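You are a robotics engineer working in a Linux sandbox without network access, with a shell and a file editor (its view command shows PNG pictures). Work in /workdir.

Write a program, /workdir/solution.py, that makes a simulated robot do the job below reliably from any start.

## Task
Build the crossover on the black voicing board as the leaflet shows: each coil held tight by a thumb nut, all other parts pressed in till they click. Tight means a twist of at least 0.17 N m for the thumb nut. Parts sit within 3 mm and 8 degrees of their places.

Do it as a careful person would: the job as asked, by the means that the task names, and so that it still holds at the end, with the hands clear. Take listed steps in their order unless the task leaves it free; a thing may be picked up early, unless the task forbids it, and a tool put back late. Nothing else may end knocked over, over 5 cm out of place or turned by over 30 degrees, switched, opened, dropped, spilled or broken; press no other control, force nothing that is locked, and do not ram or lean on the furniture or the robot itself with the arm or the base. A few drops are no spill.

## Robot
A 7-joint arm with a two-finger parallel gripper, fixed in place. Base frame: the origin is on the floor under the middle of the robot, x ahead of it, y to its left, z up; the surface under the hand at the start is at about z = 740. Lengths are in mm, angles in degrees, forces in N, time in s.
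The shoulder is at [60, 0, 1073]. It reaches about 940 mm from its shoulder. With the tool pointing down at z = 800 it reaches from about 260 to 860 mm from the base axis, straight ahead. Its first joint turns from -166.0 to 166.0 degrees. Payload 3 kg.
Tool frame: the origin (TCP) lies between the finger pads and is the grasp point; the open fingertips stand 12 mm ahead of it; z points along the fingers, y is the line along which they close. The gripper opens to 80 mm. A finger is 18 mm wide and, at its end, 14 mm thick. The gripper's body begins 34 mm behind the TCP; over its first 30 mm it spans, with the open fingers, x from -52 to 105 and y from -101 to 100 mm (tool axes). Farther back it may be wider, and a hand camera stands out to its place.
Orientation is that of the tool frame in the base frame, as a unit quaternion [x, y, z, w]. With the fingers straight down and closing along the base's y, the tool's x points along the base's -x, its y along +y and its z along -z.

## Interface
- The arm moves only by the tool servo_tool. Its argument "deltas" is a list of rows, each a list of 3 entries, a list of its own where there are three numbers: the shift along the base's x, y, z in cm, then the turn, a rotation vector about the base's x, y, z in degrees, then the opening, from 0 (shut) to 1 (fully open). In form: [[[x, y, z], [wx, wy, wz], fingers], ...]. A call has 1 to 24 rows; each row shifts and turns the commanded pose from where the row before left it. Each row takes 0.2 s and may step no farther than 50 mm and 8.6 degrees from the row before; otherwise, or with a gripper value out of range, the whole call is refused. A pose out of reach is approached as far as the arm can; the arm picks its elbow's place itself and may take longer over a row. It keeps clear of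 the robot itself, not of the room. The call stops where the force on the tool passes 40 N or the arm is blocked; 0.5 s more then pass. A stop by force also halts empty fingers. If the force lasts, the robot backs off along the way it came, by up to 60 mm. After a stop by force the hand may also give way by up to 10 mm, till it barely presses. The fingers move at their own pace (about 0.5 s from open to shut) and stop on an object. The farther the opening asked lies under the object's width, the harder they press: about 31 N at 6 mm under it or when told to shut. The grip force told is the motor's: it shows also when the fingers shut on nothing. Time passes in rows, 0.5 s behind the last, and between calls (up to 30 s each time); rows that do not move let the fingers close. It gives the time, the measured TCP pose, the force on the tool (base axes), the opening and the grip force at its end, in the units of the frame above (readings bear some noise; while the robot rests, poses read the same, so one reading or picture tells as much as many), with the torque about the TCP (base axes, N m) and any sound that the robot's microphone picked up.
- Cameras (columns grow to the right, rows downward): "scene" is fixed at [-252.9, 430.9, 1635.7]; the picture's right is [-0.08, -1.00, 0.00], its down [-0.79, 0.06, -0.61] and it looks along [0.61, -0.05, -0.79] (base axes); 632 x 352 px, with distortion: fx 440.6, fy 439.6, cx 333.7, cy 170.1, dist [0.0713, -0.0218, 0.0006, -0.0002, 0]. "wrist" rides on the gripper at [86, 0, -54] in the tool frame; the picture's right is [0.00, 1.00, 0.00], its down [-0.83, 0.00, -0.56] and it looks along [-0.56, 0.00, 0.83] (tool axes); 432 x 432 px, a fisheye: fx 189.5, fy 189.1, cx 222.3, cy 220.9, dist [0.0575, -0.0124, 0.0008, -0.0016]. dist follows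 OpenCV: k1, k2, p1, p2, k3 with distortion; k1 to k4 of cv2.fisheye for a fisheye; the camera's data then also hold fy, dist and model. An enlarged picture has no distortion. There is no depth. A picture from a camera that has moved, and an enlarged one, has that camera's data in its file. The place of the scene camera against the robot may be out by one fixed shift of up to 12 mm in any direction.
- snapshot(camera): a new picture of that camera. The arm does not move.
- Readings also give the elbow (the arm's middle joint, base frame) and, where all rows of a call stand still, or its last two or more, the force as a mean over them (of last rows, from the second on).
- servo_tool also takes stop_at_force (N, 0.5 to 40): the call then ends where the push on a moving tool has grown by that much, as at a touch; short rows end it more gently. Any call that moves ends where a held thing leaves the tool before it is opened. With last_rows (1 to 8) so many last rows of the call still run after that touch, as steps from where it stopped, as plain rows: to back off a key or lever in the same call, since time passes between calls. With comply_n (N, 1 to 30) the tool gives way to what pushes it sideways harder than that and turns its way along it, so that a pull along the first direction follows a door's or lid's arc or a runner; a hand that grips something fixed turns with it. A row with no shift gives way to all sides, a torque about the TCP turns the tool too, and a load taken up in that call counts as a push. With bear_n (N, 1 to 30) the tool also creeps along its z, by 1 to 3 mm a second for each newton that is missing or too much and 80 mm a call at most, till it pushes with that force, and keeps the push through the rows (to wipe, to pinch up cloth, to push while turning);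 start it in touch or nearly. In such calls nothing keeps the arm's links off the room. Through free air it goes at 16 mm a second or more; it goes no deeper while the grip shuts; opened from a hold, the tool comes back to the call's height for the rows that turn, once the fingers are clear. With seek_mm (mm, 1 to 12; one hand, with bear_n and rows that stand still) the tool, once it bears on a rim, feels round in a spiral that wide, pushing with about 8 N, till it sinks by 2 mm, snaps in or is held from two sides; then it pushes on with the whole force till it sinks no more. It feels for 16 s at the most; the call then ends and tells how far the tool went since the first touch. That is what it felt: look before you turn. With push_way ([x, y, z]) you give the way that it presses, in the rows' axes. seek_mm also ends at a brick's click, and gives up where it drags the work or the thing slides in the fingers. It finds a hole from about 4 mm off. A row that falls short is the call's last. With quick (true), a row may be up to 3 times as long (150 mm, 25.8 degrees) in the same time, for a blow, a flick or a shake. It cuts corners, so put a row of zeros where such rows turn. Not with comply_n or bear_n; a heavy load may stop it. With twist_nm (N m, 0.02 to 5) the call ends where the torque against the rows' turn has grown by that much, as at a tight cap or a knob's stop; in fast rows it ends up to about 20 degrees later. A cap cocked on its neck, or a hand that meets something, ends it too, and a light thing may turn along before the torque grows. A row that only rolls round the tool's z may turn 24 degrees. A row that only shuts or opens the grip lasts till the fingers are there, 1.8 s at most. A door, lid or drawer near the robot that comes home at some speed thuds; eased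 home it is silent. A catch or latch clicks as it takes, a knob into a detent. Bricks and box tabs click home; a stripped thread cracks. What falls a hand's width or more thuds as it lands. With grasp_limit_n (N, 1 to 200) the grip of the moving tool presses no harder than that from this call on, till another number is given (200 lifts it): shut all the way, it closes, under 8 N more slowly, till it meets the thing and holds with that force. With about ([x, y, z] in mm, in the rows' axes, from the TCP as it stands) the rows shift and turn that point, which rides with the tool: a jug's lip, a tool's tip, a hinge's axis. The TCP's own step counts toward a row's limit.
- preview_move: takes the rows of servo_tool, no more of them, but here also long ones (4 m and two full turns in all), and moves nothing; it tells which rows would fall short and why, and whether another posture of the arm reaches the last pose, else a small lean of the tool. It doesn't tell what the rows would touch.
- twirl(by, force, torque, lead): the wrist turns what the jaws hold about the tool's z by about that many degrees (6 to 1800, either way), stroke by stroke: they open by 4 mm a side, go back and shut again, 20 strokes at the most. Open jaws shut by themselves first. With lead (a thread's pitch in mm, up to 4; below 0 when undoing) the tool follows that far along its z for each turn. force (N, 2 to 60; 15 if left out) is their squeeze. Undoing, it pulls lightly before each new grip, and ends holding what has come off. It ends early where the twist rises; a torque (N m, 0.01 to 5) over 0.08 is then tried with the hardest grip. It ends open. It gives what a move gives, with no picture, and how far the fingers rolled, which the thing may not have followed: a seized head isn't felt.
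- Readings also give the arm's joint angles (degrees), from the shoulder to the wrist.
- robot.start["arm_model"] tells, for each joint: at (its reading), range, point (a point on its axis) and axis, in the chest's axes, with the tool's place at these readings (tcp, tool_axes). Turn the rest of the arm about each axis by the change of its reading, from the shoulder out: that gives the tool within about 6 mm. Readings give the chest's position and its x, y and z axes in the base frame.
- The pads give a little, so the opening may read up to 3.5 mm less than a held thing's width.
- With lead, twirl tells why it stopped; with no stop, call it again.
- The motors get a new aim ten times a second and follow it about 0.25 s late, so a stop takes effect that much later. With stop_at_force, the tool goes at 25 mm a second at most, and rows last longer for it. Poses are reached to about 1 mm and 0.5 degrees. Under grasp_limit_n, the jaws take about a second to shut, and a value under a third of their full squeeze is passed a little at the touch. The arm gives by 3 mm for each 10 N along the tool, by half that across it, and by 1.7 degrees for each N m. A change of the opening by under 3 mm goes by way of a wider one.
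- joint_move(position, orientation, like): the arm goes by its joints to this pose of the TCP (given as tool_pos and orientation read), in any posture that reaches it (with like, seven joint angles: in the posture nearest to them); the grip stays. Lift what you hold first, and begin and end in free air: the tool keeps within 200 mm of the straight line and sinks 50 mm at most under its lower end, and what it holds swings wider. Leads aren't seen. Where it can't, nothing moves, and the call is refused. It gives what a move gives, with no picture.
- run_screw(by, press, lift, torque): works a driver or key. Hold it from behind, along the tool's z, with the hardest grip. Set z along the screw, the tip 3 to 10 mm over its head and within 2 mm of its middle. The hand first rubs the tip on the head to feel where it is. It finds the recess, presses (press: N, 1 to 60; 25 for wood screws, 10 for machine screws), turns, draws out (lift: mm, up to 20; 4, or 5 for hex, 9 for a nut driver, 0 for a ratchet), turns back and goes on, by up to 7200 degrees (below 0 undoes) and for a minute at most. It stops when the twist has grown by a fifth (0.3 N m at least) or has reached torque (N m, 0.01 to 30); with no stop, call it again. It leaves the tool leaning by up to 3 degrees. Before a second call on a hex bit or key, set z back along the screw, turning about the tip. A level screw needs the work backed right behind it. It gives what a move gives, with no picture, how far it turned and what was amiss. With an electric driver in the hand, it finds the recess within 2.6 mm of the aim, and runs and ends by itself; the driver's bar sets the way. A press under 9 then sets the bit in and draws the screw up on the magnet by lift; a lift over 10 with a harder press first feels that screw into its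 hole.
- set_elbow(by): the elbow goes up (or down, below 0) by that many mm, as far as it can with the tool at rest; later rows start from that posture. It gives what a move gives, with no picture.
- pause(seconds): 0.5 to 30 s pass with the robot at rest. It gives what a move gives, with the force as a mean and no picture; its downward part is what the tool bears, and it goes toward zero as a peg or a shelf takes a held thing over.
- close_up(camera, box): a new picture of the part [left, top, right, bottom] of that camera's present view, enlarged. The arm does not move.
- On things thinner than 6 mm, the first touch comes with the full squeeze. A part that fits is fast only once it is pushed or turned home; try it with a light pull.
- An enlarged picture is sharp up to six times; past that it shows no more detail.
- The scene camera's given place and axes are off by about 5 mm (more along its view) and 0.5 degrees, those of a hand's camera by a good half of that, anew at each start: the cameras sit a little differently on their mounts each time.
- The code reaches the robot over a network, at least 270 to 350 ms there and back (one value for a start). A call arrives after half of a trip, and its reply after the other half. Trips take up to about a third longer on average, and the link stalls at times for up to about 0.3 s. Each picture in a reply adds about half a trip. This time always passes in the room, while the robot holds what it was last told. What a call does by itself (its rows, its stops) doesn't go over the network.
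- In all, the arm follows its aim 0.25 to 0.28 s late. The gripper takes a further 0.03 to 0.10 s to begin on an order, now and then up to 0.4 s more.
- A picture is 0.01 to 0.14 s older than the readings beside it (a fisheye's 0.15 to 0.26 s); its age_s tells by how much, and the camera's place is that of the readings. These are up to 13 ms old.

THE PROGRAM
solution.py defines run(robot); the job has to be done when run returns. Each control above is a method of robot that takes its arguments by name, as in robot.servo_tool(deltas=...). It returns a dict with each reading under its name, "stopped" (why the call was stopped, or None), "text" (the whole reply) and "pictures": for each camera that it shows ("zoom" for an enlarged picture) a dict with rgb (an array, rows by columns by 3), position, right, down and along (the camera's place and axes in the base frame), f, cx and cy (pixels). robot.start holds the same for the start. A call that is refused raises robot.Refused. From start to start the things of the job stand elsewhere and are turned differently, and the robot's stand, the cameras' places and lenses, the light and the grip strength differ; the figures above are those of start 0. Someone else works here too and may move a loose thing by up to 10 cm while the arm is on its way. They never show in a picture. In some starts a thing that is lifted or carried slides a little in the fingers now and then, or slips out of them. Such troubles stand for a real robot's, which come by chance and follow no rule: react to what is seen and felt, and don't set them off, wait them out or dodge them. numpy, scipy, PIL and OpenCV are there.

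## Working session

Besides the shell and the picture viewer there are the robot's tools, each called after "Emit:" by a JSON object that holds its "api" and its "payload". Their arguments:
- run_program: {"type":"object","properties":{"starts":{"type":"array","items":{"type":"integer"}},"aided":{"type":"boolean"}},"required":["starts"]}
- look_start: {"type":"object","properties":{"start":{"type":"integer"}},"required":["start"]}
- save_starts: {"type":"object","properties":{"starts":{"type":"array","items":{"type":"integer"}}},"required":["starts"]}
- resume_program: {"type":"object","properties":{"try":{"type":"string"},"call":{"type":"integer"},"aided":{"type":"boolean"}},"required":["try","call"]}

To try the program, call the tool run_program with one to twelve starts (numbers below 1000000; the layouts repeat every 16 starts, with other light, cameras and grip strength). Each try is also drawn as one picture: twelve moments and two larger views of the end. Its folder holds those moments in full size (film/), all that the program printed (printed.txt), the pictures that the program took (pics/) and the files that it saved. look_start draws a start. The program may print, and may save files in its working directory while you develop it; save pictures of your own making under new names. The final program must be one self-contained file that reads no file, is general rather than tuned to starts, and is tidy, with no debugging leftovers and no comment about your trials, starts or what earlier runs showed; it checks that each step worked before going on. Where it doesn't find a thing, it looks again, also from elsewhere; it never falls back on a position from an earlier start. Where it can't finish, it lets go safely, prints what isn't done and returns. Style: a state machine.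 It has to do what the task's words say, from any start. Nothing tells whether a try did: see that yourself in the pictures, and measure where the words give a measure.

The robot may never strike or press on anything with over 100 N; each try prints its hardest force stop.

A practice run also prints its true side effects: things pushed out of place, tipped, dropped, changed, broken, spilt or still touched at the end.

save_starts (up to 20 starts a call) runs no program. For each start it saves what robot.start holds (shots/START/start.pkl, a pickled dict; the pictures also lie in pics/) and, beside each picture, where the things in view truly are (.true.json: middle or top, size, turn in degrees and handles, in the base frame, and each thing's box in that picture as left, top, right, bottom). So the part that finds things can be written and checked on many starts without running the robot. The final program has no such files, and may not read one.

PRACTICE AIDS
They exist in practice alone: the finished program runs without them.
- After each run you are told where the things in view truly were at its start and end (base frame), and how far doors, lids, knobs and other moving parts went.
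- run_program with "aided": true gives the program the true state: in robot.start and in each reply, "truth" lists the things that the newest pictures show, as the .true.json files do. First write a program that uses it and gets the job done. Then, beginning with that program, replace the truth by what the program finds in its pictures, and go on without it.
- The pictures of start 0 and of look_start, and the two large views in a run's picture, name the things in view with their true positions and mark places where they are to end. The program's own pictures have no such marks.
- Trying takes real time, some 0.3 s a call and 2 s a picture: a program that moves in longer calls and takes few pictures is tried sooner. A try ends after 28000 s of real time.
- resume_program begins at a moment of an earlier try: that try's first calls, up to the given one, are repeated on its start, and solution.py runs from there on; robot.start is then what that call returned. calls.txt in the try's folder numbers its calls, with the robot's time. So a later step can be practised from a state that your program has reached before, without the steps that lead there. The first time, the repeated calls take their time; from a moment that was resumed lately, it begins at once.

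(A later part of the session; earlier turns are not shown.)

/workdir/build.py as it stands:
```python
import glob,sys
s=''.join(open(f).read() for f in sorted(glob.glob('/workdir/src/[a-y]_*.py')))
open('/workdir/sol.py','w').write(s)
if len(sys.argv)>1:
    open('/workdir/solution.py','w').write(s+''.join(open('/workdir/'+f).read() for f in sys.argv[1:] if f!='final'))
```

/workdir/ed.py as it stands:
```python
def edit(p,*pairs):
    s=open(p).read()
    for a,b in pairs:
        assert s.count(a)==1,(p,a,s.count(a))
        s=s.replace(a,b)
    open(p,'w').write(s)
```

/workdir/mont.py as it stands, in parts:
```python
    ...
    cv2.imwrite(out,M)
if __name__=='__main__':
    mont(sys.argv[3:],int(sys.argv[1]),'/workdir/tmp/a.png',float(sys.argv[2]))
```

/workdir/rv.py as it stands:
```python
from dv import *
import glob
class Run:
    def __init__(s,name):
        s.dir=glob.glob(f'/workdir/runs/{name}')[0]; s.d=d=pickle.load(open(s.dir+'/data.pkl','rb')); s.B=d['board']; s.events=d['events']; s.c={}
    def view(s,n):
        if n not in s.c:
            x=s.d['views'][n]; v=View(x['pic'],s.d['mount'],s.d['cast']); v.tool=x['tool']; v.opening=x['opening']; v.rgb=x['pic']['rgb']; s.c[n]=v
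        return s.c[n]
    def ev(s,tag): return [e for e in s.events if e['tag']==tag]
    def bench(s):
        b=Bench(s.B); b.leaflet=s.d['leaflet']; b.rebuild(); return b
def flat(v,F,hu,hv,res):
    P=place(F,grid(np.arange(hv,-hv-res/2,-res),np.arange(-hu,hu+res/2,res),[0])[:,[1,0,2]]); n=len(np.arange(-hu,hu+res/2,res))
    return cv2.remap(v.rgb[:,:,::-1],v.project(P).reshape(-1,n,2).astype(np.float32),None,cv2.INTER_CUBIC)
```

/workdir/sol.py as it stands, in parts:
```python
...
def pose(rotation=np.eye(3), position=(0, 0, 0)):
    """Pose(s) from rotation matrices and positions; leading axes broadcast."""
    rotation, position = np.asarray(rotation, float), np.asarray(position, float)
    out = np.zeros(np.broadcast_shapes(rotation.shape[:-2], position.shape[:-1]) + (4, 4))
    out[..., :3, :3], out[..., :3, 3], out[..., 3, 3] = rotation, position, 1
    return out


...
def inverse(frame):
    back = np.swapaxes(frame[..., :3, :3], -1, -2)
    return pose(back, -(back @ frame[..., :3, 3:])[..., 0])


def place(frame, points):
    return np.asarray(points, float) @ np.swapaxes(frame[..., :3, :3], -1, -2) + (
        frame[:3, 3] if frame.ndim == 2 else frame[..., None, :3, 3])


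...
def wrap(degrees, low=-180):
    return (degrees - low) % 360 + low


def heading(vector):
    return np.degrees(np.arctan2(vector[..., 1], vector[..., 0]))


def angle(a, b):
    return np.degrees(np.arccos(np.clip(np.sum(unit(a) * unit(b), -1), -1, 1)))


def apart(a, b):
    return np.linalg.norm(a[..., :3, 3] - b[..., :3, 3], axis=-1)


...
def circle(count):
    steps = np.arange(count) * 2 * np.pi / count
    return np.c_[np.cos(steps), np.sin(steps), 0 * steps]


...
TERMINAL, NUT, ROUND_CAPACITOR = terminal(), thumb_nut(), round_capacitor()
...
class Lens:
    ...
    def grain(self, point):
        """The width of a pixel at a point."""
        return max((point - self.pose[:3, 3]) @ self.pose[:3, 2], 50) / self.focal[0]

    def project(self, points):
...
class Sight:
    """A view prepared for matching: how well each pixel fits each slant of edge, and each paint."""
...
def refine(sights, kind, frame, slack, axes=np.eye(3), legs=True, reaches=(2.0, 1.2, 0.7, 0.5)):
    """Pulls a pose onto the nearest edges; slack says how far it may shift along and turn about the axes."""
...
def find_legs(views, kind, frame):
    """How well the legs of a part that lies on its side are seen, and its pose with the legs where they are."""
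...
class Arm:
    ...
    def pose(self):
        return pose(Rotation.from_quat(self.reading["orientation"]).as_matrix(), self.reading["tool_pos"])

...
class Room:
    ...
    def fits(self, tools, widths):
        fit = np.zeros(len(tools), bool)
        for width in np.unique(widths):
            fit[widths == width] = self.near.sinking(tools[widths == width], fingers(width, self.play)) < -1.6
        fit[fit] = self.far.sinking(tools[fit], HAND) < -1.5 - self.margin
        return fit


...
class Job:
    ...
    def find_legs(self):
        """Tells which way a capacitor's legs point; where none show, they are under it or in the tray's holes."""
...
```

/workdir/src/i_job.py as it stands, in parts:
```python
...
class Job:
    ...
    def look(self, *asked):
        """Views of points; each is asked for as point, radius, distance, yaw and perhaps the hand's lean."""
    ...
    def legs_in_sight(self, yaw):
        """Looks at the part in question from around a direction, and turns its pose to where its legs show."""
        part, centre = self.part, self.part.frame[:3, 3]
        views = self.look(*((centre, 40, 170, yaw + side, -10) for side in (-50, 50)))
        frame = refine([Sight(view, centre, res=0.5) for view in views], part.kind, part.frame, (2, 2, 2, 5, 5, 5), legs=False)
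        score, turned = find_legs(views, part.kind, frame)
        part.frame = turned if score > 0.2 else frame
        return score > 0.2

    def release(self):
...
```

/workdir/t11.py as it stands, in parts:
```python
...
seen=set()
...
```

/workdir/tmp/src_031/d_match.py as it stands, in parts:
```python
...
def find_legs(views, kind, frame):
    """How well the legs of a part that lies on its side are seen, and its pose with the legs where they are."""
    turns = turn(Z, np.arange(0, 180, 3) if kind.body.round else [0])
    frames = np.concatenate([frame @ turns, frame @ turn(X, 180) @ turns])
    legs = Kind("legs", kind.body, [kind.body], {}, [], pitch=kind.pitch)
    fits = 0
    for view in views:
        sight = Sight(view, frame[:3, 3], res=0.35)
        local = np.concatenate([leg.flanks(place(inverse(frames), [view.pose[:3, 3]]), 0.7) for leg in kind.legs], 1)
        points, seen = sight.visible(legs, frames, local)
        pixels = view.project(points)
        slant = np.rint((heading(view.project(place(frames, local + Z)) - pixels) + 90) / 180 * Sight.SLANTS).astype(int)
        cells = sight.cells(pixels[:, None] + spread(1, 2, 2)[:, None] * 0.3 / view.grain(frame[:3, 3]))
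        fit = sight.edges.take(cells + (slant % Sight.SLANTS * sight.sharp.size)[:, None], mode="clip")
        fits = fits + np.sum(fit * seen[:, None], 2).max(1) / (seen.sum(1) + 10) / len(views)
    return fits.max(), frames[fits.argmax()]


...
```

Emit:
{"api": "run_program", "payload": {"starts": [44,45,46,47,48,49,50,51,52,53,54,42], "aided": true}}

```text
start 44: the program ran to its end; ended at 199 s after 94 calls; force stops 0; side effects: none; picture: runs/032_start44/film.png
truly, at the start (base frame, mm): cream coil middle [175.0, 807.0, 753.0], turned 116.0 degrees; orange coil middle [303.0, 703.0, 751.0], turned -115.0 degrees; grey coil middle [84.0, 688.0, 749.0], turned -162.0 degrees; white resistor middle [386.0, 212.0, 746.0], turned 38.0 degrees; green resistor middle [250.0, 355.0, 746.0], turned 180.0 degrees; white resistor middle [69.0, 529.0, 746.0], turned 37.0 degrees; terminal block middle [228.0, 305.0, 752.0], turned -147.0 degrees; terminal block middle [542.0, 453.0, 752.0], turned 54.0 degrees; terminal block middle [268.0, 264.0, 752.0], turned -41.0 degrees; thumb nut middle [152.0, 662.0, 747.0], turned 103.0 degrees; thumb nut middle [130.0, 470.0, 747.0], turned -159.0 degrees; thumb nut middle [52.0, 583.0, 747.0], turned -5.0 degrees; red capacitor middle [550.0, 369.0, 767.0], turned -45.0 degrees; blue capacitor middle [600.0, 320.0, 764.0], turned -45.0 degrees; yellow capacitor middle [561.0, 283.0, 762.0], turned -46.0 degrees; round capacitor middle [519.0, 310.0, 768.0], turned -137.0 degrees
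truly, at the end (base frame, mm): cream coil middle [175.0, 807.0, 753.0], turned 116.0 degrees; orange coil middle [303.0, 703.0, 751.0], turned -115.0 degrees; grey coil middle [84.0, 688.0, 749.0], turned -162.0 degrees; white resistor middle [386.0, 212.0, 746.0], turned 38.0 degrees; green resistor middle [250.0, 355.0, 746.0], turned 180.0 degrees; white resistor middle [69.0, 529.0, 746.0], turned 37.0 degrees; terminal block middle [228.0, 305.0, 752.0], turned -147.0 degrees; terminal block middle [542.0, 453.0, 752.0], turned 54.0 degrees; terminal block middle [268.0, 264.0, 752.0], turned -41.0 degrees; thumb nut middle [152.0, 662.0, 747.0], turned 103.0 degrees; thumb nut middle [130.0, 470.0, 747.0], turned -159.0 degrees; thumb nut middle [52.0, 583.0, 747.0], turned -5.0 degrees; red capacitor middle [550.0, 369.0, 767.0], turned -45.0 degrees; blue capacitor middle [600.0, 320.0, 764.0], turned -45.0 degrees; yellow capacitor middle [561.0, 283.0, 762.0], turned -46.0 degrees; round capacitor middle [519.0, 310.0, 768.0], turned -137.0 degrees
left 17 cpu 22 min 3 MB 211 elbow,j3 [1298.9, 45.6]

start 45: the program ran to its end; ended at 251 s after 124 calls; force stops 0; side effects: none; picture: runs/032_start45/film.png
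truly, at the start (base frame, mm): cream coil middle [806.0, -263.0, 753.0], turned 68.0 degrees; orange coil middle [643.0, -469.0, 751.0], turned -135.0 degrees; grey coil middle [700.0, -155.0, 749.0], turned 35.0 degrees; white resistor middle [552.0, -110.0, 746.0], turned -125.0 degrees; green resistor middle [267.0, -327.0, 746.0], turned -3.0 degrees; white resistor middle [231.0, -440.0, 746.0], turned -74.0 degrees; terminal block middle [510.0, -605.0, 752.0], turned -117.0 degrees; terminal block middle [377.0, -722.0, 752.0], turned 5.0 degrees; terminal block middle [225.0, -804.0, 752.0], turned -92.0 degrees; thumb nut middle [671.0, -335.0, 747.0], turned -174.0 degrees; thumb nut middle [419.0, -230.0, 747.0], turned -11.0 degrees; thumb nut middle [498.0, -172.0, 747.0], turned -98.0 degrees; red capacitor middle [334.0, -656.0, 767.0], turned -135.0 degrees; blue capacitor middle [284.0, -706.0, 764.0], turned -135.0 degrees; yellow capacitor middle [248.0, -667.0, 762.0], turned -135.0 degrees; round capacitor middle [239.0, -595.0, 768.0], turned -23.0 degrees
truly, at the end (base frame, mm): cream coil middle [806.0, -263.0, 753.0], turned 68.0 degrees; orange coil middle [643.0, -469.0, 751.0], turned -135.0 degrees; grey coil middle [700.0, -155.0, 749.0], turned 35.0 degrees; white resistor middle [552.0, -110.0, 746.0], turned -125.0 degrees; green resistor middle [267.0, -327.0, 746.0], turned -3.0 degrees; white resistor middle [231.0, -440.0, 746.0], turned -74.0 degrees; terminal block middle [510.0, -605.0, 752.0], turned -117.0 degrees; terminal block middle [377.0, -722.0, 752.0], turned 5.0 degrees; terminal block middle [225.0, -804.0, 752.0], turned -92.0 degrees; thumb nut middle [671.0, -335.0, 747.0], turned -174.0 degrees; thumb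 nut middle [419.0, -230.0, 747.0], turned -11.0 degrees; thumb nut middle [498.0, -172.0, 747.0], turned -98.0 degrees; red capacitor middle [334.0, -656.0, 767.0], turned -135.0 degrees; blue capacitor middle [284.0, -706.0, 764.0], turned -135.0 degrees; yellow capacitor middle [248.0, -667.0, 762.0], turned -135.0 degrees; round capacitor middle [239.0, -595.0, 768.0], turned -23.0 degrees
left 17 cpu 23 min 4 MB 210 elbow,j3 [1218.4, 52.9]

start 46: the program ran to its end; ended at 212 s after 115 calls; force stops 0; side effects: none; picture: runs/032_start46/film.png
truly, at the start (base frame, mm): cream coil middle [266.0, 775.0, 753.0], turned 173.0 degrees; orange coil middle [238.0, 648.0, 751.0], turned -8.0 degrees; grey coil middle [114.0, 682.0, 749.0], turned 55.0 degrees; white resistor middle [248.0, 274.0, 746.0], turned 57.0 degrees; green resistor middle [51.0, 426.0, 746.0], turned -26.0 degrees; white resistor middle [161.0, 332.0, 746.0], turned -64.0 degrees; terminal block middle [300.0, 241.0, 752.0], turned 73.0 degrees; terminal block middle [500.0, -15.0, 752.0], turned -31.0 degrees; terminal block middle [406.0, 199.0, 752.0], turned 108.0 degrees; thumb nut middle [167.0, 584.0, 747.0], turned 4.0 degrees; thumb nut middle [128.0, 402.0, 747.0], turned 154.0 degrees; thumb nut middle [65.0, 620.0, 747.0], turned 158.0 degrees; red capacitor middle [550.0, 298.0, 767.0], turned -45.0 degrees; blue capacitor middle [600.0, 249.0, 764.0], turned -45.0 degrees; yellow capacitor middle [561.0, 213.0, 762.0], turned -45.0 degrees; round capacitor middle [518.0, 176.0, 768.0], turned 72.0 degrees
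truly, at the end (base frame, mm): cream coil middle [266.0, 775.0, 753.0], turned 173.0 degrees; orange coil middle [238.0, 648.0, 751.0], turned -8.0 degrees; grey coil middle [114.0, 682.0, 749.0], turned 55.0 degrees; white resistor middle [248.0, 274.0, 746.0], turned 57.0 degrees; green resistor middle [51.0, 426.0, 746.0], turned -26.0 degrees; white resistor middle [161.0, 332.0, 746.0], turned -64.0 degrees; terminal block middle [300.0, 241.0, 752.0], turned 73.0 degrees; terminal block middle [500.0, -15.0, 752.0], turned -31.0 degrees; terminal block middle [406.0, 199.0, 752.0], turned 108.0 degrees; thumb nut middle [167.0, 584.0, 747.0], turned 4.0 degrees; thumb nut middle [128.0, 402.0, 747.0], turned 154.0 degrees; thumb nut middle [65.0, 620.0, 747.0], turned 158.0 degrees; red capacitor middle [550.0, 298.0, 767.0], turned -45.0 degrees; blue capacitor middle [600.0, 249.0, 764.0], turned -45.0 degrees; yellow capacitor middle [561.0, 213.0, 762.0], turned -45.0 degrees; round capacitor middle [518.0, 176.0, 768.0], turned 72.0 degrees
left 17 cpu 22 min 4 MB 210 elbow,j3 [1286.1, 70.7]

start 47: the program ran to its end; ended at 188 s after 93 calls; force stops 0; side effects: none; picture: runs/032_start47/film.png
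truly, at the start (base frame, mm): cream coil middle [704.0, 474.0, 753.0], turned -111.0 degrees; orange coil middle [685.0, 356.0, 751.0], turned 25.0 degrees; grey coil middle [584.0, 467.0, 749.0], turned 168.0 degrees; white resistor middle [382.0, -32.0, 746.0], turned 84.0 degrees; green resistor middle [409.0, -148.0, 746.0], turned -153.0 degrees; white resistor middle [384.0, 152.0, 746.0], turned -151.0 degrees; terminal block middle [402.0, 86.0, 752.0], turned -104.0 degrees; terminal block middle [365.0, 247.0, 752.0], turned -110.0 degrees; terminal block middle [562.0, -211.0, 752.0], turned -142.0 degrees; thumb nut middle [474.0, 523.0, 747.0], turned -130.0 degrees; thumb nut middle [458.0, 391.0, 747.0], turned 12.0 degrees; thumb nut middle [335.0, 525.0, 747.0], turned -91.0 degrees; red capacitor middle [600.0, -78.0, 767.0], turned -90.0 degrees; blue capacitor middle [600.0, -148.0, 764.0], turned -90.0 degrees; yellow capacitor middle [547.0, -146.0, 762.0], turned -90.0 degrees; round capacitor middle [505.0, -195.0, 754.0], turned 0.0 degrees
truly, at the end (base frame, mm): cream coil middle [704.0, 474.0, 753.0], turned -111.0 degrees; orange coil middle [685.0, 356.0, 751.0], turned 25.0 degrees; grey coil middle [584.0, 467.0, 749.0], turned 168.0 degrees; white resistor middle [382.0, -32.0, 746.0], turned 84.0 degrees; green resistor middle [409.0, -148.0, 746.0], turned -153.0 degrees; white resistor middle [384.0, 152.0, 746.0], turned -151.0 degrees; terminal block middle [402.0, 86.0, 752.0], turned -104.0 degrees; terminal block middle [365.0, 247.0, 752.0], turned -110.0 degrees; terminal block middle [562.0, -211.0, 752.0], turned -142.0 degrees; thumb nut middle [474.0, 523.0, 747.0], turned -130.0 degrees; thumb nut middle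 [458.0, 391.0, 747.0], turned 12.0 degrees; thumb nut middle [335.0, 525.0, 747.0], turned -91.0 degrees; red capacitor middle [600.0, -78.0, 767.0], turned -90.0 degrees; blue capacitor middle [600.0, -148.0, 764.0], turned -90.0 degrees; yellow capacitor middle [547.0, -146.0, 762.0], turned -90.0 degrees; round capacitor middle [505.0, -195.0, 754.0], turned 0.0 degrees
left 17 cpu 20 min 3 MB 211 elbow,j3 [1261.6, 50.5]

start 48: the program ran to its end; ended at 166 s after 89 calls; force stops 0; side effects: none; picture: runs/032_start48/film.png
truly, at the start (base frame, mm): cream coil middle [199.0, 693.0, 753.0], turned -158.0 degrees; orange coil middle [273.0, 619.0, 751.0], turned 54.0 degrees; grey coil middle [147.0, 461.0, 749.0], turned 80.0 degrees; white resistor middle [200.0, 312.0, 746.0], turned -156.0 degrees; green resistor middle [363.0, 559.0, 746.0], turned -51.0 degrees; white resistor middle [411.0, 119.0, 746.0], turned 105.0 degrees; terminal block middle [623.0, 78.0, 752.0], turned -47.0 degrees; terminal block middle [451.0, 222.0, 752.0], turned 121.0 degrees; terminal block middle [498.0, 83.0, 752.0], turned -162.0 degrees; thumb nut middle [177.0, 517.0, 747.0], turned 141.0 degrees; thumb nut middle [117.0, 363.0, 747.0], turned 30.0 degrees; thumb nut middle [101.0, 516.0, 747.0], turned 5.0 degrees; red capacitor middle [585.0, 263.0, 767.0], turned -45.0 degrees; blue capacitor middle [635.0, 214.0, 764.0], turned -45.0 degrees; yellow capacitor middle [596.0, 177.0, 762.0], turned -45.0 degrees; round capacitor middle [547.0, 227.0, 770.0], turned -45.0 degrees
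truly, at the end (base frame, mm): cream coil middle [199.0, 693.0, 753.0], turned -158.0 degrees; orange coil middle [273.0, 619.0, 751.0], turned 54.0 degrees; grey coil middle [147.0, 461.0, 749.0], turned 80.0 degrees; white resistor middle [200.0, 312.0, 746.0], turned -156.0 degrees; green resistor middle [363.0, 559.0, 746.0], turned -51.0 degrees; white resistor middle [411.0, 119.0, 746.0], turned 105.0 degrees; terminal block middle [623.0, 78.0, 752.0], turned -47.0 degrees; terminal block middle [451.0, 222.0, 752.0], turned 121.0 degrees; terminal block middle [498.0, 83.0, 752.0], turned -162.0 degrees; thumb nut middle [177.0, 517.0, 747.0], turned 141.0 degrees; thumb nut middle [117.0, 363.0, 747.0], turned 30.0 degrees; thumb nut middle [101.0, 516.0, 747.0], turned 5.0 degrees; red capacitor middle [585.0, 263.0, 767.0], turned -45.0 degrees; blue capacitor middle [635.0, 214.0, 764.0], turned -45.0 degrees; yellow capacitor middle [596.0, 177.0, 762.0], turned -45.0 degrees; round capacitor middle [547.0, 227.0, 770.0], turned -45.0 degrees
left 17 cpu 20 min 3 MB 212 elbow,j3 [1313.8, 31.3]

start 49: the program ran to its end; ended at 186 s after 92 calls; force stops 0; side effects: none; picture: runs/032_start49/film.png
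truly, at the start (base frame, mm): cream coil middle [233.0, 840.0, 753.0], turned -56.0 degrees; orange coil middle [297.0, 693.0, 751.0], turned -71.0 degrees; grey coil middle [100.0, 647.0, 749.0], turned -31.0 degrees; white resistor middle [157.0, 776.0, 746.0], turned 165.0 degrees; green resistor middle [290.0, 421.0, 746.0], turned 85.0 degrees; white resistor middle [501.0, 319.0, 746.0], turned -153.0 degrees; terminal block middle [410.0, 358.0, 752.0], turned -171.0 degrees; terminal block middle [635.0, 151.0, 752.0], turned -112.0 degrees; terminal block middle [735.0, 437.0, 752.0], turned -168.0 degrees; thumb nut middle [221.0, 606.0, 747.0], turned -174.0 degrees; thumb nut middle [178.0, 500.0, 747.0], turned -14.0 degrees; thumb nut middle [168.0, 625.0, 747.0], turned -36.0 degrees; red capacitor middle [656.0, 404.0, 767.0], turned -45.0 degrees; blue capacitor middle [706.0, 355.0, 764.0], turned -45.0 degrees; yellow capacitor middle [667.0, 319.0, 762.0], turned -45.0 degrees; round capacitor middle [631.0, 272.0, 767.0], turned 155.0 degrees
truly, at the end (base frame, mm): cream coil middle [233.0, 840.0, 753.0], turned -56.0 degrees; orange coil middle [297.0, 693.0, 751.0], turned -71.0 degrees; grey coil middle [100.0, 647.0, 749.0], turned -31.0 degrees; white resistor middle [157.0, 776.0, 746.0], turned 165.0 degrees; green resistor middle [290.0, 421.0, 746.0], turned 85.0 degrees; white resistor middle [501.0, 319.0, 746.0], turned -153.0 degrees; terminal block middle [410.0, 358.0, 752.0], turned -171.0 degrees; terminal block middle [635.0, 151.0, 752.0], turned -112.0 degrees; terminal block middle [735.0, 437.0, 752.0], turned -168.0 degrees; thumb nut middle [221.0, 606.0, 747.0], turned -174.0 degrees; thumb nut middle [178.0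, 500.0, 747.0], turned -14.0 degrees; thumb nut middle [168.0, 625.0, 747.0], turned -36.0 degrees; red capacitor middle [656.0, 404.0, 767.0], turned -45.0 degrees; blue capacitor middle [706.0, 355.0, 764.0], turned -45.0 degrees; yellow capacitor middle [667.0, 319.0, 762.0], turned -45.0 degrees; round capacitor middle [631.0, 272.0, 767.0], turned 155.0 degrees
left 17 cpu 20 min 3 MB 212 elbow,j3 [1168.0, 27.3]

start 50: the program ran to its end; ended at 184 s after 93 calls; force stops 0; side effects: none; picture: runs/032_start50/film.png
truly, at the start (base frame, mm): cream coil middle [285.0, 690.0, 753.0], turned -6.0 degrees; orange coil middle [406.0, 625.0, 751.0], turned 111.0 degrees; grey coil middle [152.0, 550.0, 749.0], turned 130.0 degrees; white resistor middle [239.0, 243.0, 746.0], turned -85.0 degrees; green resistor middle [319.0, 554.0, 746.0], turned 83.0 degrees; white resistor middle [192.0, 301.0, 746.0], turned -10.0 degrees; terminal block middle [526.0, 32.0, 752.0], turned 46.0 degrees; terminal block middle [407.0, 134.0, 752.0], turned 100.0 degrees; terminal block middle [474.0, 7.0, 752.0], turned 130.0 degrees; thumb nut middle [226.0, 567.0, 747.0], turned 127.0 degrees; thumb nut middle [181.0, 425.0, 747.0], turned -80.0 degrees; thumb nut middle [114.0, 639.0, 747.0], turned -131.0 degrees; red capacitor middle [621.0, 228.0, 767.0], turned -45.0 degrees; blue capacitor middle [670.0, 178.0, 764.0], turned -45.0 degrees; yellow capacitor middle [631.0, 142.0, 762.0], turned -45.0 degrees; round capacitor middle [581.0, 226.0, 767.0], turned 9.0 degrees
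truly, at the end (base frame, mm): orange coil middle [406.0, 625.0, 751.0], turned 111.0 degrees; grey coil middle [152.0, 550.0, 749.0], turned 130.0 degrees; white resistor middle [239.0, 243.0, 746.0], turned -85.0 degrees; green resistor middle [319.0, 554.0, 746.0], turned 83.0 degrees; white resistor middle [192.0, 301.0, 746.0], turned -10.0 degrees; terminal block middle [526.0, 32.0, 752.0], turned 46.0 degrees; terminal block middle [407.0, 134.0, 752.0], turned 100.0 degrees; terminal block middle [474.0, 7.0, 752.0], turned 130.0 degrees; thumb nut middle [181.0, 425.0, 747.0], turned -80.0 degrees; red capacitor middle [621.0, 228.0, 767.0], turned -45.0 degrees; blue capacitor middle [670.0, 178.0, 764.0], turned -45.0 degrees; yellow capacitor middle [631.0, 142.0, 762.0], turned -45.0 degrees; round capacitor middle [581.0, 226.0, 767.0], turned 9.0 degrees; round capacitor middle [543.0, 153.0, 770.0], turned -45.0 degrees; leaflet middle [667.0, 518.0, 873.0], turned -48.0 degrees
left 17 cpu 20 min 3 MB 210 elbow,j3 [1319.9, 40.5]

start 51: the program ran to its end; ended at 255 s after 130 calls; force stops 0; side effects: none; picture: runs/032_start51/film.png
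truly, at the start (base frame, mm): cream coil middle [267.0, 806.0, 753.0], turned 125.0 degrees; orange coil middle [235.0, 672.0, 751.0], turned -43.0 degrees; grey coil middle [95.0, 718.0, 749.0], turned -14.0 degrees; white resistor middle [181.0, 565.0, 746.0], turned -173.0 degrees; green resistor middle [262.0, 322.0, 746.0], turned -168.0 degrees; white resistor middle [528.0, 79.0, 746.0], turned 19.0 degrees; terminal block middle [426.0, 184.0, 752.0], turned -40.0 degrees; terminal block middle [418.0, 244.0, 752.0], turned -4.0 degrees; terminal block middle [293.0, 269.0, 752.0], turned -87.0 degrees; thumb nut middle [125.0, 618.0, 747.0], turned 170.0 degrees; thumb nut middle [141.0, 419.0, 747.0], turned 9.0 degrees; thumb nut middle [96.0, 574.0, 747.0], turned -112.0 degrees; red capacitor middle [586.0, 334.0, 767.0], turned -44.0 degrees; blue capacitor middle [635.0, 284.0, 764.0], turned -45.0 degrees; yellow capacitor middle [596.0, 248.0, 762.0], turned -45.0 degrees; round capacitor middle [568.0, 305.0, 774.0], turned -36.0 degrees
truly, at the end (base frame, mm): cream coil middle [267.0, 806.0, 753.0], turned 125.0 degrees; orange coil middle [235.0, 672.0, 751.0], turned -43.0 degrees; grey coil middle [95.0, 718.0, 749.0], turned -14.0 degrees; white resistor middle [181.0, 565.0, 746.0], turned -173.0 degrees; green resistor middle [262.0, 322.0, 746.0], turned -168.0 degrees; white resistor middle [528.0, 79.0, 746.0], turned 19.0 degrees; terminal block middle [426.0, 184.0, 752.0], turned -40.0 degrees; terminal block middle [418.0, 244.0, 752.0], turned -4.0 degrees; terminal block middle [293.0, 269.0, 752.0], turned -87.0 degrees; thumb nut middle [125.0, 618.0, 747.0], turned 170.0 degrees; thumb nut middle [141.0, 419.0, 747.0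], turned 9.0 degrees; thumb nut middle [96.0, 574.0, 747.0], turned -112.0 degrees; red capacitor middle [586.0, 334.0, 767.0], turned -44.0 degrees; blue capacitor middle [635.0, 284.0, 764.0], turned -45.0 degrees; yellow capacitor middle [596.0, 248.0, 762.0], turned -45.0 degrees; round capacitor middle [568.0, 305.0, 774.0], turned -36.0 degrees
left 17 cpu 22 min 4 MB 212 elbow,j3 [1306.5, 116.6]

start 52: the program ran to its end; ended at 237 s after 118 calls; force stops 0; side effects: none; picture: runs/032_start52/film.png
truly, at the start (base frame, mm): cream coil middle [545.0, 447.0, 753.0], turned 102.0 degrees; orange coil middle [658.0, 323.0, 751.0], turned 97.0 degrees; grey coil middle [584.0, 350.0, 749.0], turned -80.0 degrees; white resistor middle [410.0, 457.0, 746.0], turned -125.0 degrees; green resistor middle [333.0, 17.0, 746.0], turned -52.0 degrees; white resistor middle [362.0, 100.0, 746.0], turned -100.0 degrees; terminal block middle [438.0, -155.0, 752.0], turned 62.0 degrees; terminal block middle [683.0, -107.0, 752.0], turned -145.0 degrees; terminal block middle [409.0, -232.0, 752.0], turned -13.0 degrees; thumb nut middle [450.0, 291.0, 747.0], turned 106.0 degrees; thumb nut middle [491.0, 374.0, 747.0], turned 1.0 degrees; thumb nut middle [329.0, 200.0, 747.0], turned 67.0 degrees; red capacitor middle [600.0, -128.0, 767.0], turned -90.0 degrees; blue capacitor middle [600.0, -198.0, 764.0], turned -90.0 degrees; yellow capacitor middle [547.0, -196.0, 762.0], turned -90.0 degrees; round capacitor middle [487.0, -203.0, 767.0], turned 86.0 degrees
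truly, at the end (base frame, mm): cream coil middle [545.0, 447.0, 753.0], turned 102.0 degrees; orange coil middle [658.0, 323.0, 751.0], turned 97.0 degrees; grey coil middle [584.0, 350.0, 749.0], turned -80.0 degrees; white resistor middle [410.0, 457.0, 746.0], turned -125.0 degrees; green resistor middle [333.0, 17.0, 746.0], turned -52.0 degrees; white resistor middle [362.0, 100.0, 746.0], turned -100.0 degrees; terminal block middle [438.0, -155.0, 752.0], turned 62.0 degrees; terminal block middle [683.0, -107.0, 752.0], turned -145.0 degrees; terminal block middle [409.0, -232.0, 752.0], turned -13.0 degrees; thumb nut middle [450.0, 291.0, 747.0], turned 106.0 degrees; thumb nut middle [491.0, 374.0, 747.0], turned 1.0 degrees; thumb nut middle [329.0, 200.0, 747.0], turned 67.0 degrees; red capacitor middle [600.0, -128.0, 767.0], turned -90.0 degrees; blue capacitor middle [600.0, -198.0, 764.0], turned -90.0 degrees; yellow capacitor middle [547.0, -196.0, 762.0], turned -90.0 degrees; round capacitor middle [487.0, -203.0, 767.0], turned 86.0 degrees
left 17 cpu 23 min 4 MB 212 elbow,j3 [1295.8, 67.0]

start 53: the program ran to its end; ended at 190 s after 95 calls; force stops 0; side effects: none; picture: runs/032_start53/film.png
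truly, at the start (base frame, mm): cream coil middle [733.0, 493.0, 753.0], turned 167.0 degrees; orange coil middle [706.0, 346.0, 751.0], turned -74.0 degrees; grey coil middle [588.0, 465.0, 749.0], turned 10.0 degrees; white resistor middle [517.0, 551.0, 746.0], turned 23.0 degrees; green resistor middle [376.0, 266.0, 746.0], turned -85.0 degrees; white resistor middle [423.0, 92.0, 746.0], turned 88.0 degrees; terminal block middle [381.0, 117.0, 752.0], turned -29.0 degrees; terminal block middle [453.0, -69.0, 752.0], turned -96.0 degrees; terminal block middle [547.0, -261.0, 752.0], turned -171.0 degrees; thumb nut middle [624.0, 330.0, 747.0], turned -165.0 degrees; thumb nut middle [493.0, 360.0, 747.0], turned -96.0 degrees; thumb nut middle [398.0, 348.0, 747.0], turned 174.0 degrees; red capacitor middle [650.0, -128.0, 767.0], turned -90.0 degrees; blue capacitor middle [650.0, -198.0, 764.0], turned -90.0 degrees; yellow capacitor middle [597.0, -196.0, 762.0], turned -90.0 degrees; round capacitor middle [582.0, -157.0, 768.0], turned 139.0 degrees
truly, at the end (base frame, mm): cream coil middle [733.0, 493.0, 753.0], turned 167.0 degrees; orange coil middle [706.0, 346.0, 751.0], turned -74.0 degrees; grey coil middle [588.0, 465.0, 749.0], turned 10.0 degrees; white resistor middle [517.0, 551.0, 746.0], turned 23.0 degrees; green resistor middle [376.0, 266.0, 746.0], turned -85.0 degrees; white resistor middle [423.0, 92.0, 746.0], turned 88.0 degrees; terminal block middle [381.0, 117.0, 752.0], turned -29.0 degrees; terminal block middle [453.0, -69.0, 752.0], turned -96.0 degrees; terminal block middle [547.0, -261.0, 752.0], turned -171.0 degrees; thumb nut middle [624.0, 330.0, 747.0], turned -165.0 degrees; thumb nut middle [493.0, 360.0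, 747.0], turned -96.0 degrees; thumb nut middle [398.0, 348.0, 747.0], turned 174.0 degrees; red capacitor middle [650.0, -128.0, 767.0], turned -90.0 degrees; blue capacitor middle [650.0, -198.0, 764.0], turned -90.0 degrees; yellow capacitor middle [597.0, -196.0, 762.0], turned -90.0 degrees; round capacitor middle [582.0, -157.0, 768.0], turned 139.0 degrees
left 17 cpu 19 min 3 MB 212 elbow,j3 [1254.3, 44.4]

start 54: the program ran to its end; ended at 261 s after 132 calls; force stops 0; side effects: none; picture: runs/032_start54/film.png
truly, at the start (base frame, mm): cream coil middle [87.0, 835.0, 753.0], turned -37.0 degrees; orange coil middle [184.0, 688.0, 751.0], turned -46.0 degrees; grey coil middle [97.0, 625.0, 749.0], turned 45.0 degrees; white resistor middle [15.0, 623.0, 746.0], turned 146.0 degrees; green resistor middle [0.0, 481.0, 746.0], turned -141.0 degrees; white resistor middle [188.0, 302.0, 746.0], turned -97.0 degrees; terminal block middle [250.0, 223.0, 752.0], turned 40.0 degrees; terminal block middle [419.0, 515.0, 752.0], turned -88.0 degrees; terminal block middle [488.0, 436.0, 752.0], turned -135.0 degrees; thumb nut middle [76.0, 481.0, 747.0], turned -46.0 degrees; thumb nut middle [41.0, 559.0, 747.0], turned 85.0 degrees; thumb nut middle [-77.0, 589.0, 747.0], turned 71.0 degrees; red capacitor middle [515.0, 334.0, 767.0], turned -44.0 degrees; blue capacitor middle [564.0, 284.0, 764.0], turned -45.0 degrees; yellow capacitor middle [525.0, 248.0, 762.0], turned -45.0 degrees; round capacitor middle [500.0, 304.0, 774.0], turned -54.0 degrees
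truly, at the end (base frame, mm): cream coil middle [87.0, 835.0, 753.0], turned -37.0 degrees; orange coil middle [184.0, 688.0, 751.0], turned -46.0 degrees; grey coil middle [97.0, 625.0, 749.0], turned 45.0 degrees; white resistor middle [15.0, 623.0, 746.0], turned 146.0 degrees; green resistor middle [0.0, 481.0, 746.0], turned -141.0 degrees; white resistor middle [188.0, 302.0, 746.0], turned -97.0 degrees; terminal block middle [250.0, 223.0, 752.0], turned 40.0 degrees; terminal block middle [419.0, 515.0, 752.0], turned -88.0 degrees; terminal block middle [488.0, 436.0, 752.0], turned -135.0 degrees; thumb nut middle [76.0, 481.0, 747.0], turned -46.0 degrees; thumb nut middle [41.0, 559.0, 747.0], turned 85.0 degrees; thumb nut middle [-77.0, 589.0, 747.0], turned 71.0 degrees; red capacitor middle [515.0, 334.0, 767.0], turned -44.0 degrees; blue capacitor middle [564.0, 284.0, 764.0], turned -45.0 degrees; yellow capacitor middle [525.0, 248.0, 762.0], turned -45.0 degrees; round capacitor middle [500.0, 304.0, 774.0], turned -54.0 degrees
left 17 cpu 23 min 4 MB 210 elbow,j3 [1250.9, 38.9]

start 42: the program ran to its end; ended at 172 s after 90 calls; force stops 0; side effects: none; picture: runs/032_start42/film.png
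truly, at the start (base frame, mm): cream coil middle [700.0, -130.0, 753.0], turned -143.0 degrees; orange coil middle [560.0, -138.0, 751.0], turned -51.0 degrees; grey coil middle [635.0, -170.0, 749.0], turned 62.0 degrees; white resistor middle [278.0, -122.0, 746.0], turned -148.0 degrees; green resistor middle [149.0, -243.0, 746.0], turned -100.0 degrees; white resistor middle [48.0, -468.0, 746.0], turned 86.0 degrees; terminal block middle [227.0, -222.0, 752.0], turned 29.0 degrees; terminal block middle [230.0, -699.0, 752.0], turned 71.0 degrees; terminal block middle [266.0, -518.0, 752.0], turned -100.0 degrees; thumb nut middle [451.0, -145.0, 747.0], turned 164.0 degrees; thumb nut middle [387.0, -51.0, 747.0], turned 3.0 degrees; thumb nut middle [485.0, -56.0, 747.0], turned -41.0 degrees; red capacitor middle [228.0, -550.0, 767.0], turned -135.0 degrees; blue capacitor middle [178.0, -600.0, 764.0], turned -135.0 degrees; yellow capacitor middle [142.0, -561.0, 762.0], turned -135.0 degrees; round capacitor middle [192.0, -511.0, 770.0], turned -135.0 degrees
truly, at the end (base frame, mm): cream coil middle [700.0, -130.0, 753.0], turned -143.0 degrees; orange coil middle [560.0, -138.0, 751.0], turned -51.0 degrees; grey coil middle [635.0, -170.0, 749.0], turned 62.0 degrees; white resistor middle [278.0, -122.0, 746.0], turned -148.0 degrees; green resistor middle [149.0, -243.0, 746.0], turned -100.0 degrees; white resistor middle [48.0, -468.0, 746.0], turned 86.0 degrees; terminal block middle [227.0, -222.0, 752.0], turned 29.0 degrees; terminal block middle [230.0, -699.0, 752.0], turned 71.0 degrees; terminal block middle [266.0, -518.0, 752.0], turned -100.0 degrees; thumb nut middle [451.0, -145.0, 747.0], turned 164.0 degrees; thumb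 nut middle [387.0, -51.0, 747.0], turned 3.0 degrees; thumb nut middle [485.0, -56.0, 747.0], turned -41.0 degrees; red capacitor middle [228.0, -550.0, 767.0], turned -135.0 degrees; blue capacitor middle [178.0, -600.0, 764.0], turned -135.0 degrees; yellow capacitor middle [142.0, -561.0, 762.0], turned -135.0 degrees; round capacitor middle [192.0, -511.0, 770.0], turned -135.0 degrees
left 17 cpu 20 min 3 MB 210 elbow,j3 [1352.8, 50.8]
```

```bash
cd /workdir && cat > t16.py <<'E'
from rv import *
K=ROUND_CAPACITOR
CASES=[]
for d in sorted(glob.glob('runs/032_start*')):
    r=Run(d[5:]); last=None
    for e in r.events:
        if e['tag']=='legs': last=e
        if e['tag']=='more': CASES.append((d[-2:],r,last,e))
def legim(v,F,size=150,text=''):
    P=place(F,[0,0,-21]); c=v.project(P); k=size/2/(17/v.grain(P)); A=np.array([[k,0,size/2-k*c[0]],[0,k,size/2-k*c[1]]])
    im=cv2.warpAffine(v.rgb[:,:,::-1],A,(size,size),flags=cv2.INTER_CUBIC); im=(255*(im/255.)**0.7).astype(np.uint8)
    for s in (-5,5):
        p=v.project(place(F,[s,0,-26])); cv2.circle(im,tuple(np.rint((p*k+A[:,2])*16).astype(int).tolist()),24,(255,0,255),-1,cv2.LINE_AA,4)
    cv2.putText(im,text,(3,14),0,.45,(0,0,255),1); return im
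if __name__=='__main__':
    rows=[]
    for n,r,l,e in CASES:
        vs=[r.view(i) for i in l['views']+e['views']]
        F=refine([Sight(v,e['frame'][:3,3],0.5) for v in vs],K,e['frame'],(2,2,2,5,5,5),legs=False)
        s,G=find_legs(vs,K,F)
        d=wrap(heading((inverse(G)@e['frame'])[:3,0])*2)/2
        print(n,len(vs),f"2-view {l['score']:.2f} all {s:.2f} diff {d:.0f}  x_z {G[2,0]:.2f} shift {apart(G,e['frame']):.1f} turn {angle(G[:3,2],e['frame'][:3,2]):.1f}")
        if abs(d)>7: rows.append(np.hstack([legim(v,e['frame'],text=n) for v in vs]))
    cv2.imwrite('tmp/a.png',np.vstack(rows))
E
python3 t16.py
```

```text
42 8 2-view 0.44 all 0.48 diff -3  x_z 0.67 shift 0.3 turn 0.2
44 8 2-view 0.29 all 0.33 diff -0  x_z 0.84 shift 0.3 turn 0.5
45 8 2-view 0.28 all 0.35 diff 18  x_z -0.63 shift 0.1 turn 0.9
45 8 2-view 0.37 all 0.43 diff 9  x_z -0.05 shift 0.1 turn 0.4
46 8 2-view 0.32 all 0.38 diff 0  x_z 0.05 shift 0.3 turn 0.1
46 8 2-view 0.44 all 0.45 diff -0  x_z 0.99 shift 0.2 turn 0.2
47 8 2-view 0.26 all 0.27 diff 51  x_z 0.21 shift 0.3 turn 2.0
48 8 2-view 0.34 all 0.43 diff 0  x_z 0.21 shift 0.1 turn 0.3
49 8 2-view 0.35 all 0.33 diff -0  x_z 0.10 shift 0.1 turn 0.3
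50 8 2-view 0.35 all 0.42 diff -3  x_z 0.16 shift 0.2 turn 0.3
51 8 2-view 0.15 all 0.20 diff 36  x_z -0.03 shift 0.2 turn 0.3
51 8 2-view 0.37 all 0.48 diff 9  x_z -0.71 shift 0.3 turn 0.2
52 8 2-view 0.34 all 0.41 diff -3  x_z 0.41 shift 0.2 turn 0.3
52 8 2-view 0.37 all 0.37 diff 0  x_z 0.16 shift 0.3 turn 0.3
53 8 2-view 0.32 all 0.34 diff 6  x_z -0.36 shift 0.2 turn 0.3
54 8 2-view 0.03 all 0.09 diff 54  x_z 0.11 shift 0.3 turn 0.9
54 8 2-view 0.28 all 0.33 diff 0  x_z 0.16 shift 0.3 turn 0.4
```

View /workdir/tmp/a.png

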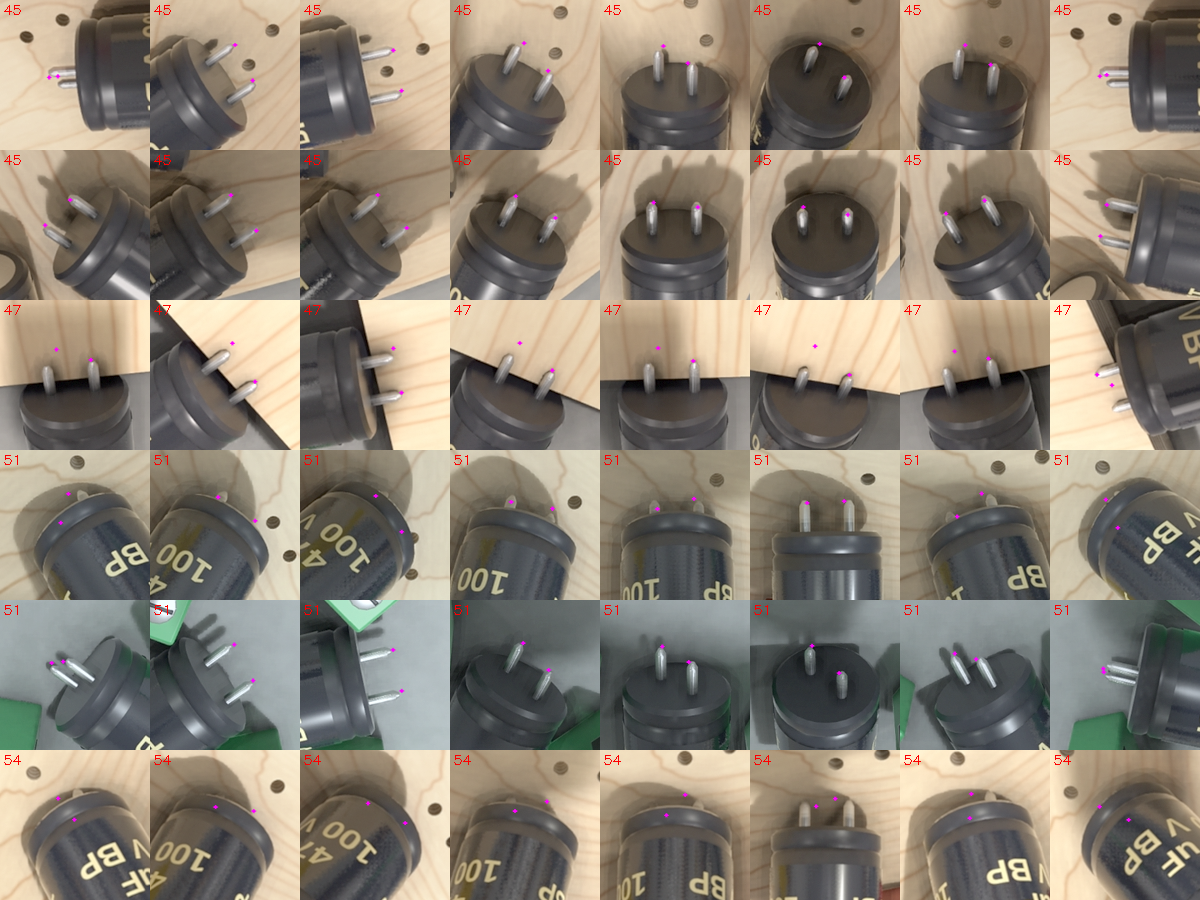

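```bash
cd /workdir && cat > t17.py <<'E'
from t16 import *
SETS=[(0,1),(5,),(0,1,5),(2,7,5),(3,6,5),(0,1,4,5),(0,1,5,5)]
print(SETS)
for n,r,l,e in CASES:
    vs=[r.view(i) for i in l['views']+e['views']]
    def est(vs):
        F=refine([Sight(v,e['frame'][:3,3],0.5) for v in vs],K,e['frame'],(2,2,2,5,5,5),legs=False); return find_legs(vs,K,F)
    s,G=est(vs); out=[]
    for S in SETS:
        s2,H=est([vs[i] for i in S]); out.append(f"{wrap(heading((inverse(G)@H)[:3,0])*2)/2:4.0f}/{s2:.2f}{'F' if G[:3,2]@H[:3,2]<0 else ' '}")
    print(n,f'{s:.2f}',*out, 'elev',round(90-angle(vs[5].pose[:3,3]-G[:3,3],Z)))
E
python3 t17.py
```

```text
[(0, 1), (5,), (0, 1, 5), (2, 7, 5), (3, 6, 5), (0, 1, 4, 5), (0, 1, 5, 5)]
42 0.48   -0/0.45    -3/0.58    -3/0.49    -0/0.45    -3/0.55    -3/0.51    -3/0.52  elev 36
44 0.33   -0/0.28    -9/0.40    -0/0.33    -3/0.29    -3/0.42    -0/0.36    -0/0.35  elev 37
45 0.35   18/0.28    -0/0.45     3/0.29    -0/0.34     0/0.42    -0/0.35    -0/0.35  elev 36
45 0.43    9/0.36    -3/0.49     6/0.40    -3/0.42    -3/0.49     3/0.44    -3/0.43  elev 36
46 0.38    3/0.32     3/0.43     0/0.36     3/0.38     3/0.41     3/0.38     3/0.37  elev 35
46 0.45    0/0.43    -0/0.58    -0/0.48    -0/0.44    -0/0.49    -0/0.49    -0/0.51  elev 36
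47 0.27   12/0.39   -12/0.19    12/0.28    -0/0.20     6/0.23     6/0.29    15/0.24  elev 36
48 0.43    0/0.35    -3/0.46    -0/0.39     0/0.43     0/0.46    -0/0.43    -0/0.40  elev 36
49 0.33   -3/0.36    -6/0.35    -3/0.35    -3/0.34    -0/0.34    -3/0.33    -3/0.34  elev 37
50 0.42   -9/0.35     6/0.45    -6/0.39     3/0.43    -3/0.43    -3/0.41    -3/0.40  elev 37
51 0.20    0/0.16   -12/0.50    -6/0.27     3/0.17    -0/0.33    -0/0.27    -3/0.34  elev 37
51 0.48    9/0.38    -3/0.57    -0/0.44    -0/0.48    -3/0.55    -0/0.47    -0/0.47  elev 38
52 0.41   -0/0.34    -3/0.42    -3/0.36    -0/0.37    -0/0.46     0/0.40    -6/0.38  elev 35
52 0.37    0/0.38    -3/0.48    -0/0.41     3/0.40    -0/0.39    -0/0.40    -0/0.43  elev 35
53 0.34    3/0.34    -6/0.30     3/0.31     3/0.32   -12/0.33    -0/0.34    -0/0.31  elev 36
54 0.09   -3/0.04   -15/0.44    -3/0.16   -24/0.16    -3/0.19    -3/0.14    -6/0.24  elev 36
54 0.33    0/0.25    -0/0.53    -0/0.40     0/0.36     0/0.36    -0/0.40    -0/0.43  elev 35
```

```bash
cd /workdir && python3 - <<'E'
from ed import edit
edit('src/d_match.py',
 ('''    fits = 0
''','''    fits, counts = 0, 20
'''),
 ('''        fits = fits + np.sum(fit * seen[:, None], 2).max(1) / (seen.sum(1) + 10) / len(views)
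    return fits.max(), frames[fits.argmax()]
''','''        fits, counts = fits + np.sum(fit * seen[:, None], 2).max(1), counts + seen.sum(1)
    return np.max(fits / counts), frames[np.argmax(fits / counts)]
'''))
edit('src/i_job.py',
 ('''        views = self.look(*((centre, 40, 170, yaw + side, -10) for side in (-50, 50)))
        frame = refine([Sight(view, centre, res=0.5) for view in views], part.kind, part.frame, (2, 2, 2, 5, 5, 5), legs=False)
        score, turned = find_legs(views, part.kind, frame)
        part.frame = turned if score > 0.2 else frame
        return score > 0.2
''','''        views = self.look(*((centre, 40, 170, yaw + side, pitch) for side, pitch in ((-50, -10), (0, -10), (0, -30), (50, -10))))
        sights = [Sight(view, centre, res=0.5) for view in views]
        for _ in range(2):
            part.frame = refine(sights, part.kind, part.frame, (2, 2, 2, 5, 5, 5), legs=False)
        score, turned = find_legs(views, part.kind, part.frame)
        if score > 0.2:
            part.frame = turned
        return score > 0.2
'''))
E
python3 build.py; cat > t17.py <<'E'
from t16 import *
for n,r,l,e in CASES:
    vs=[r.view(i) for i in l['views']+e['views']]
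    def est(vs,F):
        ss=[Sight(v,e['frame'][:3,3],0.5) for v in vs]
        for _ in range(2): F=refine(ss,K,F,(2,2,2,5,5,5),legs=False)
        return find_legs(vs,K,F)
    s,G=est(vs,e['frame']); s2,H=est([vs[i] for i in (0,1,4,5)],e['located'])
    ts=[t for t in e['truth'] if t['name']==K.name]; c=place(H,[0,0,-3.5]); t=min(ts,key=lambda t:np.linalg.norm(t['centre']-c))
    print(n,f'{s:.2f}',f"{wrap(heading((inverse(G)@H)[:3,0])*2)/2:4.0f}/{s2:.2f}{'F' if G[:3,2]@H[:3,2]<0 else ' '}",(t['centre']-c).round(1),t['tilt'],angle(H[:3,2],Z).round(),'old',(t['centre']-place(e['frame'],[0,0,-3.5])).round(1))
E
python3 t17.py
```

```text
42 0.57    0/0.57  [  10.9 -106.4   17.7] 0 92.0 old [  10.9 -106.5   17.8]
44 0.40    3/0.40  [0.1 0.7 1. ] 90 89.0 old [0.1 0.8 1. ]
45 0.42   -0/0.40  [-33.6  27.1   0.9] 90 92.0 old [-33.7  27.1   1.3]
45 0.51    6/0.49  [0.1 0.  1.2] 90 92.0 old [ 0.1 -0.   1.5]
46 0.44   -0/0.44  [0.1 0.5 0.6] 90 92.0 old [0.6 0.4 0.5]
46 0.53   -0/0.54  [13.9 59.8 15.7] 90 91.0 old [14.1 60.1 16. ]
47 0.42    3/0.34  [-0.6  0.5  1.1] 95 93.0 old [-0.7  0.5  1.5]
48 0.50   -0/0.48  [19.4 61.6  2.7] 0 89.0 old [19.5 61.6  2.8]
49 0.39    0/0.36  [-0.1 -0.4  0.2] 90 89.0 old [-0.1 -0.3  0. ]
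50 0.49    3/0.47  [-0.6 -0.   0.3] 90 92.0 old [-0.6  0.4  0.4]
51 0.43    0/0.42  [-0.1  0.5  0.5] 42 43.0 old [-0.3  0.5  0.4]
51 0.57    0/0.52  [137.1  86.4  22.2] 42 89.0 old [137.1  86.5  22. ]
52 0.48    0/0.45  [-43.6 -52.3   0.5] 90 89.0 old [-43.6 -52.2   0.6]
52 0.44   -0/0.44  [-0.3  0.2  0.5] 90 91.0 old [-0.4  0.2  0.6]
53 0.40   -0/0.38  [ 0.5 -0.2  1.1] 90 89.0 old [ 0.6 -0.2  0.9]
54 0.31    0/0.32  [-0.7  0.3  0.3] 35 35.0 old [-0.7  0.2  0.4]
54 0.40    0/0.41  [67.7 90.6 12.2] 35 126.0 old [67.  90.3 12.1]
```

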